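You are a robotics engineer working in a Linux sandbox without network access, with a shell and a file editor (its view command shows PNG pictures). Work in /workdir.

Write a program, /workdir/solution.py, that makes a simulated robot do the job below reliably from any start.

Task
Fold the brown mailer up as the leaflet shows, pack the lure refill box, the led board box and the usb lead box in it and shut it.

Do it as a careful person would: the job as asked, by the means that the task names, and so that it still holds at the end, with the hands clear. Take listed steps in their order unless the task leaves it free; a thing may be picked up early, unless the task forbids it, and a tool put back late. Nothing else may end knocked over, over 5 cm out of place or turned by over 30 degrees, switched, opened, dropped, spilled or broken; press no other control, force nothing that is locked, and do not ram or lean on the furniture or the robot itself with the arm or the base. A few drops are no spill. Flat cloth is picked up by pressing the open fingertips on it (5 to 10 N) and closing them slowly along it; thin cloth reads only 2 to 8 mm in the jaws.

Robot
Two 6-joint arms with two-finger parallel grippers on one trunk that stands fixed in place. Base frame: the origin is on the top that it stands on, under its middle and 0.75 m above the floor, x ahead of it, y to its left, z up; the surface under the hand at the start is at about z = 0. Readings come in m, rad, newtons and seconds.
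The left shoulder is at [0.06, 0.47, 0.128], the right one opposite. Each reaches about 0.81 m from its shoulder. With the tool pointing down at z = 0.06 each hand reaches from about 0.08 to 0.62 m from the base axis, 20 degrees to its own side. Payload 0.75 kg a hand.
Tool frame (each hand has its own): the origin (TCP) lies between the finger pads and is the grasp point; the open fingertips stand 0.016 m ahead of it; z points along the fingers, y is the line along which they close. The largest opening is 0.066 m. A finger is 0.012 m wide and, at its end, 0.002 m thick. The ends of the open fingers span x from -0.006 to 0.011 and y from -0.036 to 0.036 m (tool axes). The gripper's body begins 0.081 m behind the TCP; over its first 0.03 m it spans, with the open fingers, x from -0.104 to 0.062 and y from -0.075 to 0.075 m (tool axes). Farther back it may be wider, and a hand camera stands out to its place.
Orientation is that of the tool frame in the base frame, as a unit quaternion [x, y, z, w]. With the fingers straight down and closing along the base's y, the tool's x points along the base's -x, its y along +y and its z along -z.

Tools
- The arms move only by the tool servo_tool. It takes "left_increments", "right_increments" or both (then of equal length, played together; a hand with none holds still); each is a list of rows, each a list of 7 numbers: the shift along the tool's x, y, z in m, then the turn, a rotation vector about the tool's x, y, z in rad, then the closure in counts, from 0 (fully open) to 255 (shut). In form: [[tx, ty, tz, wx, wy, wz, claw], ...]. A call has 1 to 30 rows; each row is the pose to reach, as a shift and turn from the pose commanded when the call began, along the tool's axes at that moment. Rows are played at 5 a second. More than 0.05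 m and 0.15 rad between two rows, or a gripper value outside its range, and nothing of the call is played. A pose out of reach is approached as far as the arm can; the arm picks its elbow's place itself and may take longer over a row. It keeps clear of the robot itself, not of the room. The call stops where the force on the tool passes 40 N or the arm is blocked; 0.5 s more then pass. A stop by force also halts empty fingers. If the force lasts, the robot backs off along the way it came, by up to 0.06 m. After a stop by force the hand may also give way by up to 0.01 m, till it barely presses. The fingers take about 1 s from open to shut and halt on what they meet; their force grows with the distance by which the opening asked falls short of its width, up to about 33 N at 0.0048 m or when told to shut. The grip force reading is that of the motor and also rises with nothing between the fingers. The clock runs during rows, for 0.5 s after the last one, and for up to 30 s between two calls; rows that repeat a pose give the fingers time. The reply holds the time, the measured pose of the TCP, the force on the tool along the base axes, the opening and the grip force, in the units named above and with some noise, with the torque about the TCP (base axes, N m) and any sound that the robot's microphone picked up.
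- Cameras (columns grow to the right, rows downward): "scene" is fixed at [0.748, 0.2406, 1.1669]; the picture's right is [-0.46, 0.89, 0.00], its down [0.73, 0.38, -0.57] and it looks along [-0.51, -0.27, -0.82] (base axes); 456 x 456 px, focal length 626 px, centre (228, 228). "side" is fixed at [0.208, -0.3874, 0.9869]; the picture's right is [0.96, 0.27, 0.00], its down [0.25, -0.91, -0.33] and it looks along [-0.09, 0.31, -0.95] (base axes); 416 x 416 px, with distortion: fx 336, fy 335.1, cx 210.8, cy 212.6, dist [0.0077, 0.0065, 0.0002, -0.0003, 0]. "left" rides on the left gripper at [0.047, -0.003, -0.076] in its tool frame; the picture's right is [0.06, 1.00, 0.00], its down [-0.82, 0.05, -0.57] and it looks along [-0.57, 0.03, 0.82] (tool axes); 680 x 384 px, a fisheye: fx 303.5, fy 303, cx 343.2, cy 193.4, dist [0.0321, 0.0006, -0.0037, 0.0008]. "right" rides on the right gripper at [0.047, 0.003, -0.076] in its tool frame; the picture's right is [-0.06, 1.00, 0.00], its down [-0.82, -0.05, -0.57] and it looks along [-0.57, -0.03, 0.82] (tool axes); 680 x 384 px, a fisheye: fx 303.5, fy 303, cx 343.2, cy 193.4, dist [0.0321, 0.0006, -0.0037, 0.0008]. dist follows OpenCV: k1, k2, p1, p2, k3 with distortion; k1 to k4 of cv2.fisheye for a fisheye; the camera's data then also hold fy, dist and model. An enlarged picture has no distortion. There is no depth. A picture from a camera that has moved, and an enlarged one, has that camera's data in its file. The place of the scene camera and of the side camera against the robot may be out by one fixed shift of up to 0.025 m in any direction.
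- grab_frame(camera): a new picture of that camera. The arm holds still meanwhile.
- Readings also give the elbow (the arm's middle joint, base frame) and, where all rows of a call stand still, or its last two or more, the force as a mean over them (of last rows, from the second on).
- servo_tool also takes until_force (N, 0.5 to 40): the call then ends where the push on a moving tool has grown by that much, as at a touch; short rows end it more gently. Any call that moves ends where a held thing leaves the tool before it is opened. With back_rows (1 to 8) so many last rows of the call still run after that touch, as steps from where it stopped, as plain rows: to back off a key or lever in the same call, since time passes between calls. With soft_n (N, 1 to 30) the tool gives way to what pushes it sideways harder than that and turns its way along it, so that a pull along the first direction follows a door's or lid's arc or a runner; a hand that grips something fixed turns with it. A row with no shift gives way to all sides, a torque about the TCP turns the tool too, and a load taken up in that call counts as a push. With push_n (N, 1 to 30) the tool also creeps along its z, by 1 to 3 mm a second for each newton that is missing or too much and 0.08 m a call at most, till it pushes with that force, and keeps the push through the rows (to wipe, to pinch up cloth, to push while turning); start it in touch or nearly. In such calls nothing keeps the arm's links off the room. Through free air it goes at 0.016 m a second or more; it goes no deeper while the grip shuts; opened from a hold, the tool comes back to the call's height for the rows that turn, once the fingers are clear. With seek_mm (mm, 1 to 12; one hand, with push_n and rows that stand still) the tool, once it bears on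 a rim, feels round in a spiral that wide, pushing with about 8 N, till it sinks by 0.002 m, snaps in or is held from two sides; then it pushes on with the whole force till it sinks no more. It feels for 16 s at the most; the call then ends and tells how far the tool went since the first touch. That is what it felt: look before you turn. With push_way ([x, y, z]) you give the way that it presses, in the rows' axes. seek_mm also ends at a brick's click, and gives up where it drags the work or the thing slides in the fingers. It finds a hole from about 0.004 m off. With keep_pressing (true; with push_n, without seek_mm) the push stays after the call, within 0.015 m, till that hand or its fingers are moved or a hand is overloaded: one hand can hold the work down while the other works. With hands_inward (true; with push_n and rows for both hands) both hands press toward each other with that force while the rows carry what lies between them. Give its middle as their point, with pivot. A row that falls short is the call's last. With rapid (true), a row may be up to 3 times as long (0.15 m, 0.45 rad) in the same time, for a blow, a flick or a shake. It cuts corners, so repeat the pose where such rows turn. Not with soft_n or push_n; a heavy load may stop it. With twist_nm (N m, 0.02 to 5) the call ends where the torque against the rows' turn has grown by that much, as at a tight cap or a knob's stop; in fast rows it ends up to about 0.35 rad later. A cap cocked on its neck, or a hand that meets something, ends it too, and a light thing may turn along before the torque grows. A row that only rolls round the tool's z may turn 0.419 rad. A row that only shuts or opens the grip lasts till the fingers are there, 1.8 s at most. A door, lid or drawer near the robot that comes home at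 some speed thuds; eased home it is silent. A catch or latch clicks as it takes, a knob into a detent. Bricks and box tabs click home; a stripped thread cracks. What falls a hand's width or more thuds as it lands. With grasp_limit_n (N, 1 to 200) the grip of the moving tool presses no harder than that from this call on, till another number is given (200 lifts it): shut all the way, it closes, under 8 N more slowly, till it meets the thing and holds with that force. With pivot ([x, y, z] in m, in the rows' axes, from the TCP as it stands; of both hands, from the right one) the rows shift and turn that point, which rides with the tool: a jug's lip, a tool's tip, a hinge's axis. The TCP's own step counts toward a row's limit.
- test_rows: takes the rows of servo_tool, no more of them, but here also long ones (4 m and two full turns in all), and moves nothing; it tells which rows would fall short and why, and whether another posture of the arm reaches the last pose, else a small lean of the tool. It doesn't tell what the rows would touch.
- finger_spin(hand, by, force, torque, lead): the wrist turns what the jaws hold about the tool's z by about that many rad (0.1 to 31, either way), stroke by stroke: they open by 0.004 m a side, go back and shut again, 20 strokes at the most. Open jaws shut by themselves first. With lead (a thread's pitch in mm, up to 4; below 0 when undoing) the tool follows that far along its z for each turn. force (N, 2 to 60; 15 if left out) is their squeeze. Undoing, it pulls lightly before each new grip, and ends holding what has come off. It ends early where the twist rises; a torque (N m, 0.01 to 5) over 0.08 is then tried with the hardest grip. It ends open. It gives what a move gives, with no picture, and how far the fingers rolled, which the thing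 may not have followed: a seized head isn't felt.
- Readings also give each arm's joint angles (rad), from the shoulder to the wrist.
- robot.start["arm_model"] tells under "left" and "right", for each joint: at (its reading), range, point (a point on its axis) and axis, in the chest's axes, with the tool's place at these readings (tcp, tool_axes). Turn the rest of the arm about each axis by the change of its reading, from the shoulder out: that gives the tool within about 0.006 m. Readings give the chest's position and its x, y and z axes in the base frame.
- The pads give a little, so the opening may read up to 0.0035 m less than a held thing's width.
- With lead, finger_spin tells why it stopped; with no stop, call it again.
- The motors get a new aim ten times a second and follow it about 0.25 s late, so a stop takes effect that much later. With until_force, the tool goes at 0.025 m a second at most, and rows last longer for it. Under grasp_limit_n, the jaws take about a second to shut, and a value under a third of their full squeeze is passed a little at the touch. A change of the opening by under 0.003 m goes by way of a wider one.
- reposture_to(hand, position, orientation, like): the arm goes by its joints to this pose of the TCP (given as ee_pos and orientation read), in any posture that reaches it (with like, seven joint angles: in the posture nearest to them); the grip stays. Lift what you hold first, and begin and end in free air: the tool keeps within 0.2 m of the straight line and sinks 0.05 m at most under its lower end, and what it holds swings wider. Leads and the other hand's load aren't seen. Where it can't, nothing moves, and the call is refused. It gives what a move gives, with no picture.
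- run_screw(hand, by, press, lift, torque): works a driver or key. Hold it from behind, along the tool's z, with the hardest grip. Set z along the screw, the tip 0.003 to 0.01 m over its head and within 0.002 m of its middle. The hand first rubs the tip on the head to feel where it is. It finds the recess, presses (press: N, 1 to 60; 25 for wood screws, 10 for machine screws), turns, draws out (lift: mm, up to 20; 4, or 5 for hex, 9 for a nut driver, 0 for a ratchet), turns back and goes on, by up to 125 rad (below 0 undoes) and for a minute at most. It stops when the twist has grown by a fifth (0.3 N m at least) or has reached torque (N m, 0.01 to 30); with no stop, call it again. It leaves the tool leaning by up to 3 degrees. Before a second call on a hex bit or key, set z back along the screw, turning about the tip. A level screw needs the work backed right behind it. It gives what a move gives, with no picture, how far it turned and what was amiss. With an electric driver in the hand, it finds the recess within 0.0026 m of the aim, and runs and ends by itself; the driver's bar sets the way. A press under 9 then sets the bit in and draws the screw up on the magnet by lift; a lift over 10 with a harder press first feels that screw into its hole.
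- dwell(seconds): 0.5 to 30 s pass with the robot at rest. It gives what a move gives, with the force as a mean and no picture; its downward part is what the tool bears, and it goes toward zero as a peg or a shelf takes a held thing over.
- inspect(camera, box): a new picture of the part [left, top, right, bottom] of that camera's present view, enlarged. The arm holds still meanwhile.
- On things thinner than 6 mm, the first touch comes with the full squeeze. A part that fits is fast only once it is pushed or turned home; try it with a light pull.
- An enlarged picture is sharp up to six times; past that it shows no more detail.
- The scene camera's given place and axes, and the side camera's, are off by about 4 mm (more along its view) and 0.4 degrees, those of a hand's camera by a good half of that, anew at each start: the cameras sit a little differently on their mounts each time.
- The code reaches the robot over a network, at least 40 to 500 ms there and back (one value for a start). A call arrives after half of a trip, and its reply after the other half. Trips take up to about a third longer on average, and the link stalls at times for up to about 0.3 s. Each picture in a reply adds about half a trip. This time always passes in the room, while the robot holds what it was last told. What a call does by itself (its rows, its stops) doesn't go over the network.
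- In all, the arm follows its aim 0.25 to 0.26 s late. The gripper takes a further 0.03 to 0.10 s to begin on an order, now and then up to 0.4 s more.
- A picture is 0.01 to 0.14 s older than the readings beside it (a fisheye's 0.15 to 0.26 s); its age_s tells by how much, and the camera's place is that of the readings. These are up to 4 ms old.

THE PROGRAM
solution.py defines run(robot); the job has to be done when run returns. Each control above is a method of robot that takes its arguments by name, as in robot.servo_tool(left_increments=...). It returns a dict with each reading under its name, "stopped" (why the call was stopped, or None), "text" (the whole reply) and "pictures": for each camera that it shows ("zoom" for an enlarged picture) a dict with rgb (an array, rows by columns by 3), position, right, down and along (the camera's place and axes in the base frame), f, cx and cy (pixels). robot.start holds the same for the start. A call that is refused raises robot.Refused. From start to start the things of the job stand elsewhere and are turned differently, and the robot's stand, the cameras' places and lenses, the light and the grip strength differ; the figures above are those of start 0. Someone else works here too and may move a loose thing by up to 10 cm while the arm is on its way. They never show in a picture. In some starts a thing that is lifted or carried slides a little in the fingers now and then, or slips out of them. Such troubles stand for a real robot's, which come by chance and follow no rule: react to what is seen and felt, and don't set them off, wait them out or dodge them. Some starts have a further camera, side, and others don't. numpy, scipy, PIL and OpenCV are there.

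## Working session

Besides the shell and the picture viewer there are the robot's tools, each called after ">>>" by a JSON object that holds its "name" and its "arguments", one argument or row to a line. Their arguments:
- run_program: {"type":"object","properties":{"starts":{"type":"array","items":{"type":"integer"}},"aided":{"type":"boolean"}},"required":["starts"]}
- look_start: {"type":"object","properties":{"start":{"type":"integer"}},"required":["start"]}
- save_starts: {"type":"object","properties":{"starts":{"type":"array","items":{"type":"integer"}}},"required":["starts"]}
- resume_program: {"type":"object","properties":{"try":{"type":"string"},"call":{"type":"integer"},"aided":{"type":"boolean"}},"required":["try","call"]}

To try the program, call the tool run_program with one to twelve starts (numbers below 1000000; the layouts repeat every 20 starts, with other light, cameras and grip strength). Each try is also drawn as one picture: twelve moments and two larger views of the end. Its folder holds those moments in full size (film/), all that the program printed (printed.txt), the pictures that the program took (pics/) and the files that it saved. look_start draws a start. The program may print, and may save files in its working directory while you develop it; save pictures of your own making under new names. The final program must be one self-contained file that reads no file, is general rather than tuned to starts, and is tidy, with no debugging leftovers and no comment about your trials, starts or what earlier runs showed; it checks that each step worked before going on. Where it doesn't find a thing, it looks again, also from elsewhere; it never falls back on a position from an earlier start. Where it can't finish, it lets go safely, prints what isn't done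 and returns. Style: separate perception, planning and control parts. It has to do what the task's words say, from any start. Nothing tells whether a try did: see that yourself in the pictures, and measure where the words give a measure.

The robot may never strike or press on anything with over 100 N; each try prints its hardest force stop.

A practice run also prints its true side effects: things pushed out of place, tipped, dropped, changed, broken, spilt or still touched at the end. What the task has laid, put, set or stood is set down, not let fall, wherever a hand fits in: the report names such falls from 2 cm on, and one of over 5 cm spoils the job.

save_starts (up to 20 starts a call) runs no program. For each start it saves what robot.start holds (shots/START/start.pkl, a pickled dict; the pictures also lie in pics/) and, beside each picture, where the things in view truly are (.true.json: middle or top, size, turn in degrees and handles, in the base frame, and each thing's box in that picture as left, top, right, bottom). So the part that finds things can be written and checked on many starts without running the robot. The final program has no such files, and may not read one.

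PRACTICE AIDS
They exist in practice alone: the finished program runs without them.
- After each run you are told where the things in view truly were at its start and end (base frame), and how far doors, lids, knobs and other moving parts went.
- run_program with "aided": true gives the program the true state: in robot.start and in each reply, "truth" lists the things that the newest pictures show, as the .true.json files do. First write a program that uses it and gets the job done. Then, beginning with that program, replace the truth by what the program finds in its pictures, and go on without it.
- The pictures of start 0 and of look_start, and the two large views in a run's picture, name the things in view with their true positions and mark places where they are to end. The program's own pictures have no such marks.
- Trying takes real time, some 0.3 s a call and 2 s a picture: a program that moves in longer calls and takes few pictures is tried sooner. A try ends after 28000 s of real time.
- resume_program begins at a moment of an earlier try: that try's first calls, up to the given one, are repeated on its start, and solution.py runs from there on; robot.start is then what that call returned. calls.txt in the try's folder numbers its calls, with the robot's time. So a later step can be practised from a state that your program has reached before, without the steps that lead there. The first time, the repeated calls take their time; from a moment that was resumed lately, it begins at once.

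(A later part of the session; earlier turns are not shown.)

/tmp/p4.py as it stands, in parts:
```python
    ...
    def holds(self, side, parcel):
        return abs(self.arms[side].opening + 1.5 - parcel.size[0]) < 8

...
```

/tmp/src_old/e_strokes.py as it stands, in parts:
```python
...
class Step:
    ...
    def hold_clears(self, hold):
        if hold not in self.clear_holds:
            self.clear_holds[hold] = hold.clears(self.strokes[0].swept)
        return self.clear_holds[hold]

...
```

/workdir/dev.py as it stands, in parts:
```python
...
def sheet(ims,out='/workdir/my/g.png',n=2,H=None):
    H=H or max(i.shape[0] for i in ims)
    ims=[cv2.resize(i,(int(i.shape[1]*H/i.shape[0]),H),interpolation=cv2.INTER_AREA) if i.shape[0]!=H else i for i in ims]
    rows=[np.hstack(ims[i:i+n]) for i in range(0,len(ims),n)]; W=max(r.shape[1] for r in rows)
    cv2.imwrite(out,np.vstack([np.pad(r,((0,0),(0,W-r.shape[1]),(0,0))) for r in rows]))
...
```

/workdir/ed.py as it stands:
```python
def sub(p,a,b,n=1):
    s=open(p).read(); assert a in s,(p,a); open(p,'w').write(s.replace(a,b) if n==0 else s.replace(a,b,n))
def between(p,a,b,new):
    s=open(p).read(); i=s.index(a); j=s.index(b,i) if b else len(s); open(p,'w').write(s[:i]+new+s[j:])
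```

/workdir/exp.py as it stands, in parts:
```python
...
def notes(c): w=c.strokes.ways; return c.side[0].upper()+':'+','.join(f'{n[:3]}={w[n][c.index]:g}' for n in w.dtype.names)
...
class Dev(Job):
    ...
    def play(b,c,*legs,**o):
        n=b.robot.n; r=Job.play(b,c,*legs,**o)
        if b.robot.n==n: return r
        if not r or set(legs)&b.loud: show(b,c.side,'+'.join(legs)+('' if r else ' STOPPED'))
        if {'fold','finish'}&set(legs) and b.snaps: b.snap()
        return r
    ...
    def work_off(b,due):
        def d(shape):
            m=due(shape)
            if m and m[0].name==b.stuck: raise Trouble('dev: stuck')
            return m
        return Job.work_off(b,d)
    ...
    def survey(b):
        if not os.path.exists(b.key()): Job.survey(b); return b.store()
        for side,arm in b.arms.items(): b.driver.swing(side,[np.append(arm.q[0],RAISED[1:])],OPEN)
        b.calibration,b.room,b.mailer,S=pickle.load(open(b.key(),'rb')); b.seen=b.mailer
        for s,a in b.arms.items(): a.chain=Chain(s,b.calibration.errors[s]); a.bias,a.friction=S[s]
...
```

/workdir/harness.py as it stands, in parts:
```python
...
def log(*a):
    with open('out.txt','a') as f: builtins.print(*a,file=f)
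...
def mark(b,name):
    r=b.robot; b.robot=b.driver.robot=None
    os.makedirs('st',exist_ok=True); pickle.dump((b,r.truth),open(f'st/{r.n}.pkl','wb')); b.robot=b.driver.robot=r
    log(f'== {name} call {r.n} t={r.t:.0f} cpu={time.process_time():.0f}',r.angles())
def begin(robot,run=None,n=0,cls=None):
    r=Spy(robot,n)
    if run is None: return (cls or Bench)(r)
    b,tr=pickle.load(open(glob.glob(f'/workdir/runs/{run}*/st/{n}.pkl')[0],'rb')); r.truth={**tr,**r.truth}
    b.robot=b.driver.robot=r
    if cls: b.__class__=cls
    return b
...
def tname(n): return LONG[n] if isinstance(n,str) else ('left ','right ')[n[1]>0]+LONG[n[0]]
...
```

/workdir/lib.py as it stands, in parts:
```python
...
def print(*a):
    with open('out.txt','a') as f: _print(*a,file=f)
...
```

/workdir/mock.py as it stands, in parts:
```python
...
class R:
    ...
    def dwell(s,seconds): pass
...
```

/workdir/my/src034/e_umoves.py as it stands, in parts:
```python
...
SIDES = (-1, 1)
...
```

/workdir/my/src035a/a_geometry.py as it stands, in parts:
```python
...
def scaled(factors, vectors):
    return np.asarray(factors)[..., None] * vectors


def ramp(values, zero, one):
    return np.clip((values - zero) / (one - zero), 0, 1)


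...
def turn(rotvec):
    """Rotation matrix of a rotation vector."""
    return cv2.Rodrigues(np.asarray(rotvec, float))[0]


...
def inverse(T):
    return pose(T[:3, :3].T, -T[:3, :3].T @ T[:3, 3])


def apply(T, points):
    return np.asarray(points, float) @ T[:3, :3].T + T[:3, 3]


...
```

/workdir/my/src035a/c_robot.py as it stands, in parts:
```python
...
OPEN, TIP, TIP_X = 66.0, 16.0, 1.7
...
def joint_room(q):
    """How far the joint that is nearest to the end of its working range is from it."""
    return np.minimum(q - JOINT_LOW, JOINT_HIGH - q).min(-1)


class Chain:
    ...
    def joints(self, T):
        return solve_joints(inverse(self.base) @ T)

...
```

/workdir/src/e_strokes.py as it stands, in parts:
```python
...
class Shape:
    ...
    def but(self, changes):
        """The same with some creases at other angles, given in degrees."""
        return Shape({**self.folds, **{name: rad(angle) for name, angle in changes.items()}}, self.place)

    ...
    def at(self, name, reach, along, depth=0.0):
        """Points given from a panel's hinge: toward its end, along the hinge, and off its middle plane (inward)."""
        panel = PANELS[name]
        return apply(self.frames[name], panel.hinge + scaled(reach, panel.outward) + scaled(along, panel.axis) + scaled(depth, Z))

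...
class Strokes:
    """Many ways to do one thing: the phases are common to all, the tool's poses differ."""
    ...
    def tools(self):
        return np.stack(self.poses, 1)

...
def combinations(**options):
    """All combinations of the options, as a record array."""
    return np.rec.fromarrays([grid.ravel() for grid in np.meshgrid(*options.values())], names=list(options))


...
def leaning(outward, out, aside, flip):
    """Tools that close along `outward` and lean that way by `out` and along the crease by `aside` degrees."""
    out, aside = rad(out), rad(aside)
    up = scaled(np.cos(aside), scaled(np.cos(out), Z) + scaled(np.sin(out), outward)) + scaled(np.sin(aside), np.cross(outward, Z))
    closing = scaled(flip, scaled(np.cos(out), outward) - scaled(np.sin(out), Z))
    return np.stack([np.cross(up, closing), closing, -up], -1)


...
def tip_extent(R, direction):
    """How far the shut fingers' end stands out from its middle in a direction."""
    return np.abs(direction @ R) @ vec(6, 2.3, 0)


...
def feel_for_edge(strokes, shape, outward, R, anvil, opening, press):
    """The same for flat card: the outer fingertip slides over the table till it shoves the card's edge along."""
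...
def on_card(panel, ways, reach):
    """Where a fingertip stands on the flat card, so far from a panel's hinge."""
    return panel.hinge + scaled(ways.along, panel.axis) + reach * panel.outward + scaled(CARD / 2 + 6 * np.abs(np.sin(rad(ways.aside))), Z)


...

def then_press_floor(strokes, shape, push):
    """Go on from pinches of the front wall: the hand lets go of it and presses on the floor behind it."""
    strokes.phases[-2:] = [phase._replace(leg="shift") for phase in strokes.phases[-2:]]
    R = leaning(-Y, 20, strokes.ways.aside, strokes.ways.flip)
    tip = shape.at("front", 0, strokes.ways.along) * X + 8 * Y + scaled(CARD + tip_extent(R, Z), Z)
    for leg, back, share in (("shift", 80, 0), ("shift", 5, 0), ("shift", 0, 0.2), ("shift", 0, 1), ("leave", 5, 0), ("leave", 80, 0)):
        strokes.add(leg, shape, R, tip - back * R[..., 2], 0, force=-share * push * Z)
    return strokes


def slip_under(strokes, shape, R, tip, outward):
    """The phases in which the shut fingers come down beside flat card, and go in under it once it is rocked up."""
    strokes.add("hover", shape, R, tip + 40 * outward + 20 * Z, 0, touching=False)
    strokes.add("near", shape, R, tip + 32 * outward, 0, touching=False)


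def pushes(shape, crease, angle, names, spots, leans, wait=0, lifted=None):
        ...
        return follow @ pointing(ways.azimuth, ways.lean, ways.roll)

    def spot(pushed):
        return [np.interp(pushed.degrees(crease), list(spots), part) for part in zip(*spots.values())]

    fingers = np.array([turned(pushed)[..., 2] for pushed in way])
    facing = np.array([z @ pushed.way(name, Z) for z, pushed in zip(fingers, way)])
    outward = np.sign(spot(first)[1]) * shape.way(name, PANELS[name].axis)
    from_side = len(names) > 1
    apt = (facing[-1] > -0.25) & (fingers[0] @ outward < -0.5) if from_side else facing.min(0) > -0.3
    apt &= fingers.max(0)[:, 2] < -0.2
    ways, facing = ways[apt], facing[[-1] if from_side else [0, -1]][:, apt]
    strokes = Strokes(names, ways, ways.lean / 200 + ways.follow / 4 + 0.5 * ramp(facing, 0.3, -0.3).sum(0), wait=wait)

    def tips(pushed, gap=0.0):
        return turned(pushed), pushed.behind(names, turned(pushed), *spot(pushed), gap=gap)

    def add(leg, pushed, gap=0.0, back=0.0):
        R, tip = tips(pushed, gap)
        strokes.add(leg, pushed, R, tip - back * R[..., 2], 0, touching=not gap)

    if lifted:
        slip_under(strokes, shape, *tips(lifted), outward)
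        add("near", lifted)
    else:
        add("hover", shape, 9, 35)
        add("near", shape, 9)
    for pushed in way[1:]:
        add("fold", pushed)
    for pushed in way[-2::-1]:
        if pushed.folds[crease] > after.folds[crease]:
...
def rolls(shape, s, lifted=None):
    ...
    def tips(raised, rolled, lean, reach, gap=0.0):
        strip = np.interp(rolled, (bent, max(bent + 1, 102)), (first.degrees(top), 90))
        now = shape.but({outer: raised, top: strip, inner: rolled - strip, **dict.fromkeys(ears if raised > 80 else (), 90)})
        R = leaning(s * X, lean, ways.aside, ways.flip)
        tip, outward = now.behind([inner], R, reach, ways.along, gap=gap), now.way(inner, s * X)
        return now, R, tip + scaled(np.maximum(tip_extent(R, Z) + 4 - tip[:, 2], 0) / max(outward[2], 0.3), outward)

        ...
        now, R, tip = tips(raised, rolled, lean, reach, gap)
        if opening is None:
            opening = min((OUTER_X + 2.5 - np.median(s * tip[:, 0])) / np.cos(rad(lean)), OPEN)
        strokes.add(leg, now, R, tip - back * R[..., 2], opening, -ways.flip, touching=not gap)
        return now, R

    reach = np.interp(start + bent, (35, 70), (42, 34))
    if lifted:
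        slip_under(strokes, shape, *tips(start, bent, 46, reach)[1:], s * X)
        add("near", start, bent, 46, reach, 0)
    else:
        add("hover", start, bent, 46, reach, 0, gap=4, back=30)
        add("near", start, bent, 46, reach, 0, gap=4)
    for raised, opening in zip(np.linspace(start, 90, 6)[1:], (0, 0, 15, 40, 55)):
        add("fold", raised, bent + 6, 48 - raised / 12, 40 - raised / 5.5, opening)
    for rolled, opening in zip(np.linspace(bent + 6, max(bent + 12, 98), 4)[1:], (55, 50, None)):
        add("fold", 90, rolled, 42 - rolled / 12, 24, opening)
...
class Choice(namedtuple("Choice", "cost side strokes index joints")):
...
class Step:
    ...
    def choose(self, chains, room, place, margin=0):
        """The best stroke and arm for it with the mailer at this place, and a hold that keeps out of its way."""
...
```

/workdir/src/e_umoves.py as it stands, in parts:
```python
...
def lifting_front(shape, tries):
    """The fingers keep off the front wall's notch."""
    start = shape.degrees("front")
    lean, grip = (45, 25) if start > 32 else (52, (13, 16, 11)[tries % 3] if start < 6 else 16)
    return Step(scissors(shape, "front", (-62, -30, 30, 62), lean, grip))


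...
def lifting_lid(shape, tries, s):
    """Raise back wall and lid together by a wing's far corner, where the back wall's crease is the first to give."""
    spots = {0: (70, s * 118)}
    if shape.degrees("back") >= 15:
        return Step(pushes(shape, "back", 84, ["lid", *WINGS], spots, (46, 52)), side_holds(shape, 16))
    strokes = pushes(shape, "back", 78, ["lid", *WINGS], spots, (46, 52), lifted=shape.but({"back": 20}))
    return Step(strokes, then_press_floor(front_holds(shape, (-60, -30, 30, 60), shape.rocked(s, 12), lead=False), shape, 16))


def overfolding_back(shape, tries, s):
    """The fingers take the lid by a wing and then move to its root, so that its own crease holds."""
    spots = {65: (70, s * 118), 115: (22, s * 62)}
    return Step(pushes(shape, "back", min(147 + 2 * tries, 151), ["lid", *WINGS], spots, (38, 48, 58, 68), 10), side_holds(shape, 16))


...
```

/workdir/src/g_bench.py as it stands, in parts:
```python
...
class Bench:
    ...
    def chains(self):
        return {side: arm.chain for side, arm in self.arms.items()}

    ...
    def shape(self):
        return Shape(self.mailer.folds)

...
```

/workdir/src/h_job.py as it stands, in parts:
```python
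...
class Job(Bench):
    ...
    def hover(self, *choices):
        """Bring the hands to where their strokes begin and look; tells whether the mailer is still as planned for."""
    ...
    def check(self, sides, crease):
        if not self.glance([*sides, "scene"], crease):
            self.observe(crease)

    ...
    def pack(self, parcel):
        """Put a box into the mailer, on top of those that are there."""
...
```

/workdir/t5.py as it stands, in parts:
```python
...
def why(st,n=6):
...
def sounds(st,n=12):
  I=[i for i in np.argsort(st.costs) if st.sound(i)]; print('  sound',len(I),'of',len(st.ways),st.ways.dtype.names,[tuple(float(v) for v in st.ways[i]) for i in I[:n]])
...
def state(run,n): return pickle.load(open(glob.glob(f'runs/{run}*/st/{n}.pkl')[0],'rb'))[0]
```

```bash
cd /workdir; cut -c1-200 runs/037_start8/out.txt | grep -v "^  File\|^    [a-z~^]* *[~^]" | tail -n +34 | head -70
```

```text
  [53] glance sh0.90 mv [-1.   9.3  0.2] FW~1
== FW=80 call 53 t=119 cpu=5 | FW=80 | [250, -28, 2] -111 t0
 plan ('lift', 'back') 0.23 R:azi=45,lea=46,rol=90,fol=0 L:alo=30,asi=0,fli=-1 0s
  [57] glance sh0.78 mv [ 0.8 -1.3  0. ]
[59] grip l tip [-30.6 -64.1  42.8] err [-2.2 -0.3 -1.1] F [-4. -3.  0.] op 1.9
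[60] rock l tip [-39.1 -62.5  82.1] err [-2.1  1.2 -5. ] F [ 4.  3. -0.] op 1.8
[62] down l tip [-32.  -63.7  43.3] err [-3.6  0.1 -0.6] F [-4. -2. -1.] op 1.8
[64] fold r tip [116.5  95.9 132.9] err [-0.2  3.1  2.8] F [-3.  4. -1.] op 0.0
    snap 65 | BW=2 FW=80 L=5 RLW=9 | [247, -20, 2] -109 t0
  [70] glance sh0.90 mv [-6.1 -5.2  2. ] BW~0
== FW=81 RLW=8 call 70 t=163 cpu=8 | BW=2 FW=80 RLW=9 | [246, -19, 3] -109 t1
 plan ('lift', 'back') 0.23 R:azi=45,lea=46,rol=0,fol=0 L:alo=30,asi=0,fli=-1 0s
  [74] glance sh0.82 mv [ 0.9 -0.8  0. ]
[76] grip l tip [-31.2 -63.6  44.2] err [-2.8  0.   0.3] F [-4. -2. -0.] op 1.8
[77] rock l tip [-38.2 -62.3  85.1] err [-1.3  1.4 -2. ] F [ 4.  3. -1.] op 1.8
[79] down l tip [-31.2 -63.7  43.9] err [-2.9 -0.1 -0. ] F [-4. -2. -1.] op 1.8
[81] fold r tip [118.6  93.6 131. ] err [-0.1  1.7  2.1] F [-3.  4. -1.] op 0.0
    snap 82 | BW=6 FW=80 L=3 RLW=13 | [245, -14, 2] -108 t0
  [87] NO sh0.68 mv [-4.1 -3.2  1.5] BAD FW=85/80 BW=0/7 BW~0
  [92] seen sh0.71 mv [-5.2 -4.3  1. ] BW~0
== FW=86 RLW=13 call 92 t=216 cpu=11 | BW=7? FW=80? L=-2? RLW=13? | [244, -13, 7] -108 t5
 plan ('lift', 'back') 0.23 R:azi=45,lea=46,rol=315,fol=0 L:alo=30,asi=0,fli=-1 0s
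  [96] NO sh0.65 mv [-0.   0.3  0.1] BAD FW=86/80 BW=0/7
  [100] glance sh0.71 mv [-0.1  0.2  0.1] BAD FW=86/80 BW=0/7
[102] grip l tip [-31.4 -60.8  44.1] err [-2.9 -0.9 -0.3] F [-3. -1.  1.] op 1.6
[103] rock l tip [-40.8 -57.7  83.2] err [-3.7  2.1 -4.3] F [ 5.  3. -0.] op 1.6
[105] down l tip [-32.  -58.8  43.6] err [-3.6  1.1 -0.8] F [-5. -2. -0.] op 1.6
[107] fold r tip [119.3  91.3 131. ] err [-0.1  3.5  1.1] F [-3.  4. -0.] op 0.2
    snap 108 | BW=9 FW=80 RLW=15 | [247, -9, 2] -104 t0
  [113] NO sh0.66 mv [-5.   0.8  3.9] BAD FW=90/80 BW=0/9 FW~90 BW~1 ROW~90 RIW~90
  [133] seen sh0.57 mv [-4.2  3.   3.8] BAD FW=90/80 BW=0/9 BW~0 LIW~90 RIW~90
Traceback (most recent call last):
dev.Trouble: the mailer cannot be made out
```

```bash
cd /workdir; cut -c1-200 runs/037_start4/out.txt | head -60
```

```text
== cal call 2 t=5 cpu=1 |  | [269, -150, 2] 112 t0
 plan ('lift', 'front') 0.36 R:alo=-62,asi=0,fli=-1 1s
  [5] glance sh0.94 mv [ 0.4 -1.2 -0.2]
[8] grip r tip [ 60.8 -65.3   2. ] err [-2.7 14.6 -2.3] F [  2. -10.  13.] op 63.2
[9] fold r tip [ 61.1 -56.5  22.1] err [-2.8 11.7 -7.4] F [-2.  2. 18.] op 51.7
    snap 10 |  | [251, -158, 2] 112 t0
  [13] glance sh0.99 mv [ 0.7 18.9 -0.3] FW~1
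==  call 13 t=31 cpu=3 |  | [250, -157, 2] 112 t0
 plan ('lift', 'front') 0.33 R:alo=-62,asi=0,fli=-1 0s
  [15] glance sh0.98 mv [ 0.1  0.3 -0.1]
[18] grip r tip [ 59.7 -65.    2. ] err [-3.8 14.8 -2.3] F [  3. -11.  12.] op 63.5
[19] fold r tip [ 60.4 -57.4  22.2] err [-3.4 10.7 -7.2] F [-3.  3. 21.] op 51.1
    snap 20 |  | [231, -166, 2] 111 t0
  [23] glance sh0.98 mv [-0.9 20.7 -0.2] FW~1
==  call 23 t=55 cpu=4 |  | [231, -166, 2] 111 t0
 plan ('lift', 'front') 0.31 R:alo=-62,asi=0,fli=-1 0s
  [25] glance sh0.96 mv [ 0.2  0.6 -0.1]
[28] grip r tip [ 59.1 -64.8   2.1] err [-4.3 15.  -2.2] F [  3. -10.  11.] op 63.0
[29] fold r tip [ 59.9 -57.6  22.1] err [-3.9 10.6 -7.4] F [-5.  5. 23.] op 52.5
    snap 30 | FW=3 | [215, -174, 2] 111 t0
  [33] glance sh0.99 mv [-0.3 16.3  0.2] FW~1
==  call 33 t=78 cpu=5 | FW=3 | [215, -173, 2] 112 t0
 plan ('lift', 'front') 0.34 R:alo=-62,asi=0,fli=-1 0s
  [35] glance sh0.96 mv [1.3 0.9 0.1]
[38] grip r tip [ 59.5 -65.3   1.7] err [-3.9 14.4 -2.6] F [ 2. -8. 10.] op 62.3
[39] fold r tip [ 60.1 -56.5  25.7] err [-3.7 11.7 -3.8] F [-4.  7. 27.] op 59.5
    snap 40 | FW=52 | [197, -182, 2] 111 t0
  [43] glance sh0.94 mv [-3.  19.3 -0.1] FW~1
== FW=21 call 43 t=102 cpu=5 | FW=22 | [197, -182, 2] 112 t0
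 plan ('lift', 'front') 0.4 R:alo=-30,asi=-16,fli=-1 0s
  [45] glance sh1.00 mv [ 0.2  1.8 -0.2]
[48] grip r tip [ 30.7 -78.9   3. ] err [-1.1  4.6 -1.2] F [-1. -1. 12.] op 45.5
   TEXT 49 ['stopped in row 2 (right hand): the held thing left the tool; the commanded pose is now the measured one']
[49] fold STOPPED r tip [ 30.7 -77.1   6.2] err [0. 0. 0.] F [-4.  4.  1.] op 44.6
    snap 50 | BW=2 FW=40 | [195, -181, 3] 112 t2
  [53] glance sh0.90 mv [3.1 7.  1.2] FW~1
== FW=24 call 53 t=115 cpu=6 | FW=24 | [189, -181, 2] 113 t0
 plan ('lift', 'front') 0.98 R:alo=30,asi=-16,fli=-1 0s
  [55] glance sh0.94 mv [-1.  0.  0.]
   TEXT 58 ['stopped in row 2 (right hand): the force on the tool passed its limit at 45 N (the readings are from after the stop); the commanded pose is now the measured one']
[58] grip STOPPED r tip [-30.  -85.6   2.5] err [0. 0. 0.] F [-1.  0.  2.] op 63.1
  [61] glance sh0.89 mv [1.  0.4 0. ] FW~1
== FW=24 call 61 t=124 cpu=6 | FW=24 | [189, -182, 2] 113 t0
Traceback (most recent call last):
  File "/workdir/exp.py", line 85, in run
    try: f(robot)
         ~^^^^^^^
  File "solution.py", line 6, in run
    b.work_off(b.agenda.walls)
    ~~~~~~~~~~^^^^^^^^^^^^^^^^
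  File "/workdir/exp.py", line 58, in work_off
    return Job.work_off(b,d)
           ~~~~~~~~~~~~^^^^^
  File "/workdir/src/h_job.py", line 126, in work_off
    while moves := due(self.shape):
                   ~~~^^^^^^^^^^^^
  File "/workdir/exp.py", line 56, in d
    if m and m[0].name==b.stuck: raise Trouble('dev: stuck')
                                 ^^^^^^^^^^^^^^^^^^^^^^^^^^^
dev.Trouble: dev: stuck
```

```bash
cd /workdir; ls runs/037_start8/ runs/037_start8/film | head -60 | tr '\n' ' '; python3 - <<'E'
from dev import *
sheet([cv2.imread(f'runs/037_start8/f{n}.png') for n in (65,82,108)]+[cv2.imread(f'runs/036_start8/f64.png')],n=2,H=480)
E
```

```text
runs/037_start8/: calls.txt f10.png f108.png f20.png f30.png f40.png f49.png f65.png f82.png film film.png o100.pkl o113.pkl o13.pkl o133.pkl o15.pkl o23.pkl o25.pkl o33.pkl o35.pkl o43.pkl o45.pkl o5.pkl o53.pkl o57.pkl o70.pkl o74.pkl o87.pkl o92.pkl o96.pkl out.txt pics printed.txt solution.py st  runs/037_start8/film: 00_0s.png 01_26s.png 02_47s.png 03_69s.png 04_89s.png 05_114s.png 06_137s.png 07_171s.png 08_211s.png 09_252s.png 10_297s.png 11_347s.png 
```

View /workdir/my/g.png

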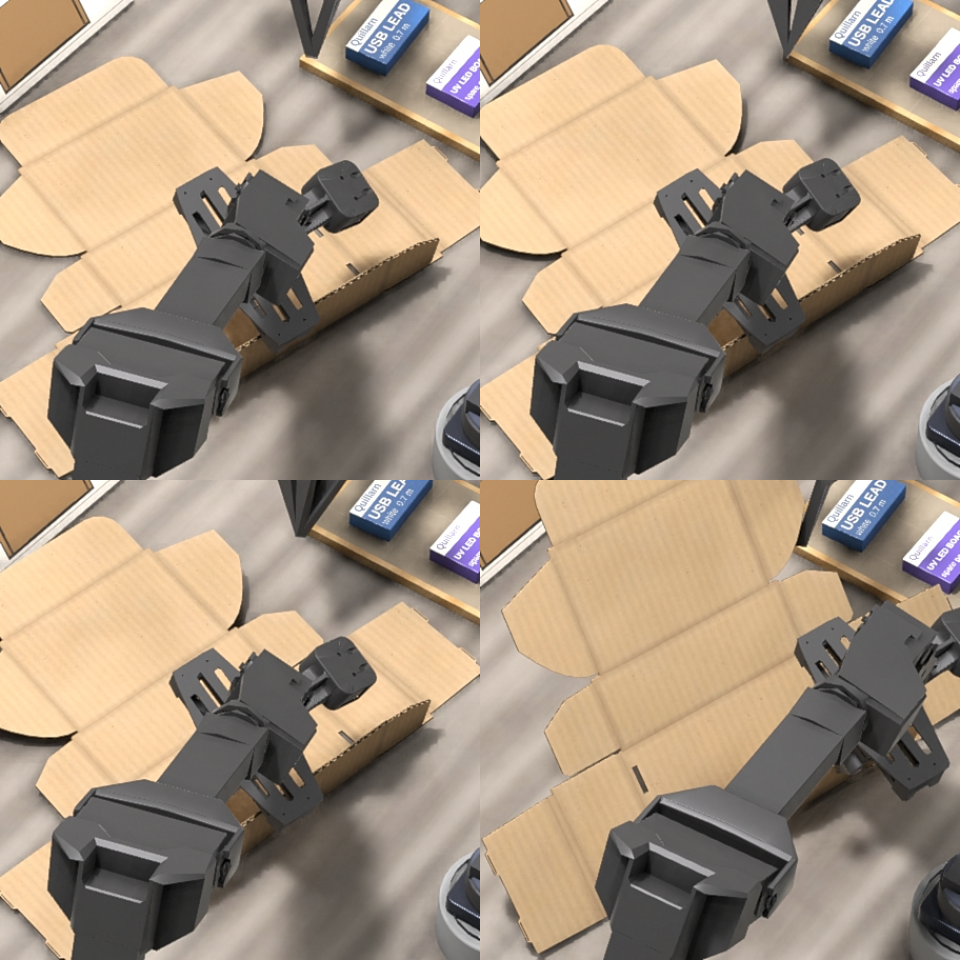

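```bash
cd /workdir; ls runs/037_start4/film; tail -8 runs/037_start4/calls.txt | cut -c1-260; python3 - <<'E'
from dev import *
F=sorted(glob.glob('runs/037_start4/film/*'))
sheet([cv2.imread('runs/037_start4/f50.png'),cv2.imread(F[-2]),cv2.imread(F[-1])],n=3,H=420)
E
```

```text
00_0s.png
01_13s.png
02_25s.png
03_38s.png
04_48s.png
05_62s.png
06_72s.png
07_85s.png
08_95s.png
09_108s.png
10_115s.png
11_125s.png
54 117.0 s servo_tool
55 117.3 s grab_frame
56 119.6 s servo_tool
57 121.2 s servo_tool
58 122.2 s servo_tool
59 124.4 s servo_tool
60 124.7 s grab_frame
61 125.2 s inspect
```

View /workdir/my/g.png

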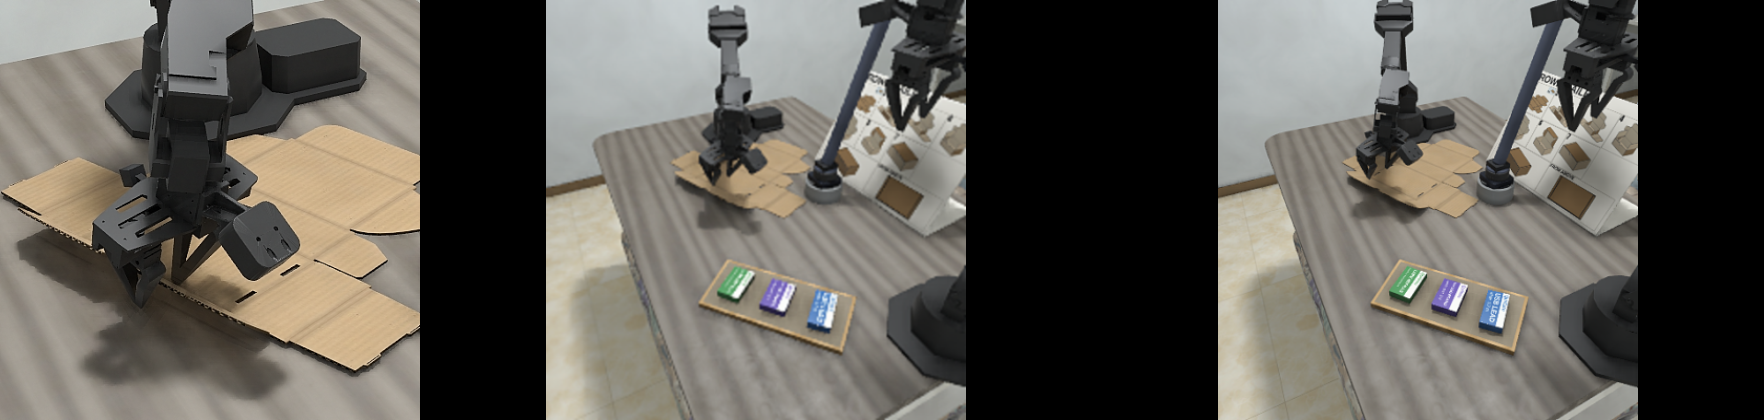

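```bash
cd /workdir; python3 - <<'E'
from ed import *
sub('src/e_strokes.py','def then_press_floor(strokes, shape, push):','def then_press_floor(strokes, shape, x, push):')
sub('src/e_strokes.py','tip = shape.at("front", 0, strokes.ways.along) * X + 8 * Y + scaled(CARD + tip_extent(R, Z), Z)','tip = vec(x, 8, CARD) + scaled(tip_extent(R, Z), Z)')
sub('src/e_umoves.py','spots = {0: (70, s * 118)}','spots = {0: (72, s * 90)}')
sub('src/e_umoves.py','lifted=shape.but({"back": 20}))','lifted=shape.but({"back": 24}))')
sub('src/e_umoves.py','lead=False), shape, 16))','lead=False), shape, s * 55, 16))')
sub('src/e_umoves.py','spots = {65: (70, s * 118), 115','spots = {65: (72, s * 95), 115')
E
cat > t6.py <<'E'
from t5 import *
for run,n in(('036_start8',53),('036_start4',121)):
    b=state(run,n)
    for s in SIDES:
        st=lifting_lid(b.shape,0,s); p=st.choose(b.chains,b.room,b.mailer.place)
        print(run,s,p and (round(p.cost,2),notes(p.work),notes(p.hold)), sum(st.hold_clears(i) for i in range(len(st.holds.ways))),len(st.holds.ways))
        if p: print((p.work.strokes.tools[p.work.index]@vec(0,0,TIP,1))[:,:3].round().tolist())
sounds(st.strokes,8); why(st.strokes)
st=overfolding_back(b.shape.but({'back':33}),0,1); sounds(st.strokes,8)
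E
timeout 200 python3 t6.py
```

```text
036_start8 -1 None 24 72
036_start8 1 (np.float64(0.28), 'R:azi=45,lea=46,rol=45,fol=0', 'L:alo=30,asi=0,fli=-1') 24 72
[[130.0, 199.0, 37.0], [122.0, 199.0, 17.0], [90.0, 199.0, 17.0], [90.0, 191.0, 43.0], [90.0, 179.0, 65.0], [90.0, 166.0, 85.0], [90.0, 150.0, 101.0], [90.0, 132.0, 114.0], [90.0, 113.0, 124.0], [90.0, 93.0, 131.0], [90.0, 113.0, 124.0], [90.0, 132.0, 114.0], [90.0, 150.0, 101.0], [90.0, 166.0, 85.0], [90.0, 179.0, 65.0], [90.0, 191.0, 48.0], [108.0, 210.0, 71.0]]
036_start4 -1 (np.float64(1.03), 'R:azi=135,lea=46,rol=315,fol=0', 'L:alo=-60,asi=-12,fli=-1') 24 72
[[-130.0, 199.0, 37.0], [-122.0, 199.0, 17.0], [-90.0, 199.0, 17.0], [-90.0, 191.0, 43.0], [-90.0, 179.0, 65.0], [-90.0, 166.0, 85.0], [-90.0, 150.0, 101.0], [-90.0, 132.0, 114.0], [-90.0, 113.0, 124.0], [-90.0, 93.0, 131.0], [-90.0, 113.0, 124.0], [-90.0, 132.0, 114.0], [-90.0, 150.0, 101.0], [-90.0, 166.0, 85.0], [-90.0, 179.0, 65.0], [-90.0, 191.0, 48.0], [-108.0, 210.0, 71.0]]
036_start4 1 (np.float64(2.58), 'R:azi=15,lea=46,rol=315,fol=0', 'L:alo=-60,asi=0,fli=-1') 24 72
[[131.0, 201.0, 26.0], [123.0, 201.0, 6.0], [91.0, 201.0, 6.0], [91.0, 196.0, 29.0], [91.0, 189.0, 51.0], [91.0, 177.0, 72.0], [91.0, 161.0, 92.0], [91.0, 143.0, 107.0], [91.0, 125.0, 119.0], [91.0, 104.0, 128.0], [91.0, 125.0, 119.0], [91.0, 143.0, 107.0], [91.0, 161.0, 92.0], [91.0, 177.0, 72.0], [91.0, 189.0, 51.0], [91.0, 199.0, 33.0], [115.0, 207.0, 56.0]]
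  sound 86 of 152 ('azimuth', 'lean', 'roll', 'follow') [(45.0, 46.0, 180.0, 0.0), (45.0, 46.0, 225.0, 0.0), (45.0, 46.0, 45.0, 0.0), (45.0, 46.0, 90.0, 0.0), (45.0, 46.0, 135.0, 0.0), (45.0, 46.0, 270.0, 0.0), (45.0, 52.0, 270.0, 0.0), (45.0, 52.0, 315.0, 0.0)]
  why [('1near table', 33), ('2near table', 33), ('0hover table', 5), ("15back f ('wing', 1)", 3), ('3fold table', 3), ("15back c ('wing', 1)", 2)]
  sound 104 of 528 ('azimuth', 'lean', 'roll', 'follow') [(15.0, 38.0, 180.0, 0.0), (15.0, 38.0, 270.0, 0.0), (15.0, 38.0, 225.0, 0.0), (30.0, 38.0, 45.0, 0.0), (15.0, 38.0, 315.0, 0.0), (30.0, 38.0, 180.0, 0.0), (30.0, 38.0, 135.0, 0.0), (30.0, 38.0, 225.0, 0.0)]
```

```bash
cd /workdir; python3 - <<'E'
from ed import *
sub('src/e_strokes.py','''def slip_under(strokes, shape, R, tip, outward):''','''def slip_under(strokes, shape, R, tip, aside):''')
sub('src/e_strokes.py','tip + 40 * outward + 20 * Z, 0, touching=False)','tip + 1.25 * aside + 20 * Z, 0, touching=False)')
sub('src/e_strokes.py','tip + 32 * outward, 0, touching=False)','tip + aside, 0, touching=False)')
sub('src/e_strokes.py','slip_under(strokes, shape, *tips(lifted), outward)','slip_under(strokes, shape, *tips(lifted), 24 * outward + 28 * Y)')
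sub('src/e_strokes.py','46, reach)[1:], s * X)','46, reach)[1:], 32 * s * X)')
between('src/e_strokes.py','    from_side = len(names) > 1','    def tips(pushed','''    from_side = fingers[0] @ outward < -0.45 if len(names) > 1 else True
    apt = from_side & (facing.min(0) > (-0.45 if len(names) > 1 else -0.3)) & (facing[-1] > -0.25) & (fingers.max(0)[:, 2] < -0.2)
    ways, facing = ways[apt], facing[[0, -1]][:, apt]
    strokes = Strokes(names, ways, ways.lean / 200 + ways.follow / 4 + 0.5 * ramp(facing, 0.2, -0.45).sum(0), wait=wait)

''')
E
timeout 200 python3 t6.py | cut -c1-330
```

```text
036_start8 -1 None 24 72
036_start8 1 (np.float64(0.72), 'R:azi=45,lea=52,rol=315,fol=0', 'L:alo=30,asi=0,fli=-1') 24 72
[[121.0, 228.0, 46.0], [115.0, 221.0, 26.0], [91.0, 193.0, 26.0], [91.0, 184.0, 50.0], [91.0, 174.0, 70.0], [91.0, 160.0, 89.0], [91.0, 144.0, 104.0], [91.0, 126.0, 117.0], [91.0, 106.0, 126.0], [91.0, 88.0, 132.0], [91.0, 106.0, 126.0], [91.0, 126.0, 117.0], [91.0, 144.0, 104.0], [91.0, 160.0, 89.0], [91.0, 174.0, 70.0], [91.0,
036_start4 -1 (np.float64(1.47), 'R:azi=135,lea=52,rol=315,fol=0', 'L:alo=-60,asi=-12,fli=-1') 24 72
[[-120.0, 231.0, 43.0], [-114.0, 224.0, 23.0], [-90.0, 196.0, 23.0], [-90.0, 188.0, 47.0], [-90.0, 177.0, 68.0], [-90.0, 164.0, 87.0], [-90.0, 148.0, 102.0], [-90.0, 130.0, 115.0], [-90.0, 111.0, 125.0], [-90.0, 93.0, 131.0], [-90.0, 111.0, 125.0], [-90.0, 130.0, 115.0], [-90.0, 148.0, 102.0], [-90.0, 164.0, 87.0], [-90.0, 177.0
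036_start4 1 None 24 72
  sound 48 of 72 ('azimuth', 'lean', 'roll', 'follow') [(45.0, 52.0, 180.0, 0.0), (45.0, 52.0, 225.0, 0.0), (45.0, 52.0, 45.0, 0.0), (45.0, 52.0, 90.0, 0.0), (45.0, 52.0, 135.0, 0.0), (45.0, 52.0, 315.0, 0.0), (45.0, 52.0, 270.0, 0.0), (45.0, 46.0, 180.0, 0.0)]
  why [('1near table', 21), ('2near table', 21), ('2near c tuck', 3), ('15back c tuck', 3), ('0hover table', 3), ('3fold c tuck', 2)]
  sound 103 of 280 ('azimuth', 'lean', 'roll', 'follow') [(60.0, 68.0, 135.0, 0.0), (60.0, 68.0, 225.0, 0.0), (60.0, 68.0, 270.0, 0.0), (60.0, 68.0, 180.0, 0.0), (60.0, 68.0, 90.0, 0.0), (45.0, 68.0, 270.0, 0.0), (45.0, 68.0, 90.0, 0.0), (45.0, 68.0, 135.0, 0.0)]
```

```bash
cd /workdir; cat > solution.py <<'E'
import sys; sys.path.insert(0,'/workdir')
from exp import *
def probe(b,name,along,flip,G,drag,press,aside=0,lean0=2.,side='right'):
    shape=b.shape; panel=PANELS[name]; P=-press*Z; L=panel.length; seat=L-OPEN if L>60 else -4; op=L-seat
    ways=combinations(along=[along],aside=[aside],flip=[flip]); st=Strokes([name],ways,np.zeros(1))
    R=leaning(panel.outward,lean0,ways.aside,ways.flip); anvil=on_card(panel,ways,seat-3)
    feel_for_edge(st,shape,panel.outward,R,anvil,op,P)
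    def add(leg,a,d): st.add(leg,shape,turn(panel.axis*rad(a))@R,anvil+2.3*np.sin(rad(a))*Z,op,-ways.flip,P-d*panel.outward,12)
    add('grip',0,0); add('g',2,drag); add('r6',6,drag); add('r11',11,drag); add('r0',0,0)
    st.add('open',shape,R,anvil,OPEN,-ways.flip); st.add('open',shape,R,anvil+14*Z,OPEN,-ways.flip)
    c=Choice(0,side,st,0,b.chains[side].joints(b.mailer.place@st.tools[0]))
    if not b.hover(c): log('nohover'); return
    arm=b.arms[side]; out=[]
    def note(tag,pic=True):
        g=b.robot.last[side+'_gripper_force']; F=(b.mailer.place[:3,:3].T@arm.force).round(); t=b.robot.t
        M=inverse(b.mailer.place)@arm.tool; A,B=apply(M,(TIP_X,-flip*arm.opening/2,TIP)),apply(M,(TIP_X,flip*arm.opening/2,TIP))
        a=''
        if pic: b.robot.grab_frame(camera='scene'); a=b.robot.truth[tname(name)]['now']; a=f'ang {a:.1f} edge {L*np.sin(rad(a)):.1f}'
        log(f'   {tag:5} t{t:.1f} op{arm.opening:.1f} g{g:.0f} A {(A-panel.hinge)@panel.outward:.1f},{A[2]:.1f} Bz {B[2]:.1f}',a,'Fz',F[2])
    log('PROBE',name,dict(G=G,drag=drag,press=press,aside=aside,lean=lean0),round(joint_room(c.joints).min(),2))
    Job.play(b,c,'hover','near',hold=1); Job.play(b,c,'set'); Job.play(b,c,'grip',hold=4,grasp_limit_n=6.5); note('grip',False)
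    Job.play(b,c,'g',hold=1,grasp_limit_n=G); note('g')
    Job.play(b,c,'r6',hold=1); note('r6')
    Job.play(b,c,'r11',hold=1); note('r11')
    b.driver.note(b.robot.dwell(seconds=2)); note('dwell')
    Job.play(b,c,'r0','open',grasp_limit_n=200)
@guarded
def run(robot):
    b=begin(robot,cls=Dev); b.snaps=True; b.survey(); mark(b,'cal')
    w=lifting_front(b.shape,0).choose(b.chains,b.room,b.mailer.place).work; v=w.strokes.ways[w.index]; al,fl=float(v.along),float(v.flip)
    for G,drag,press,aside in((13,0,15,0),(20,0,22,0),(9,0,15,0),(13,4,15,0),(30,0,26,0),(16,0,20,16)):
        probe(b,'front',al,fl,G,drag,press,aside,side=w.side)
    b.check([w.side],'front'); mark(b,'probed')
    b.patience={**b.patience,('lift','front'):8,('lift','back'):2}
    b.work_off(b.agenda.walls)
    for p in PARCELS: b.pack(p); mark(b,p.name)
    b.work_off(b.agenda.lid)
E
grep -n "TIP_X\|^OPEN\|TIP =" src/c_robot.py | head -5
```

```text
12:OPEN, TIP, TIP_X = 66.0, 16.0, 1.7
```

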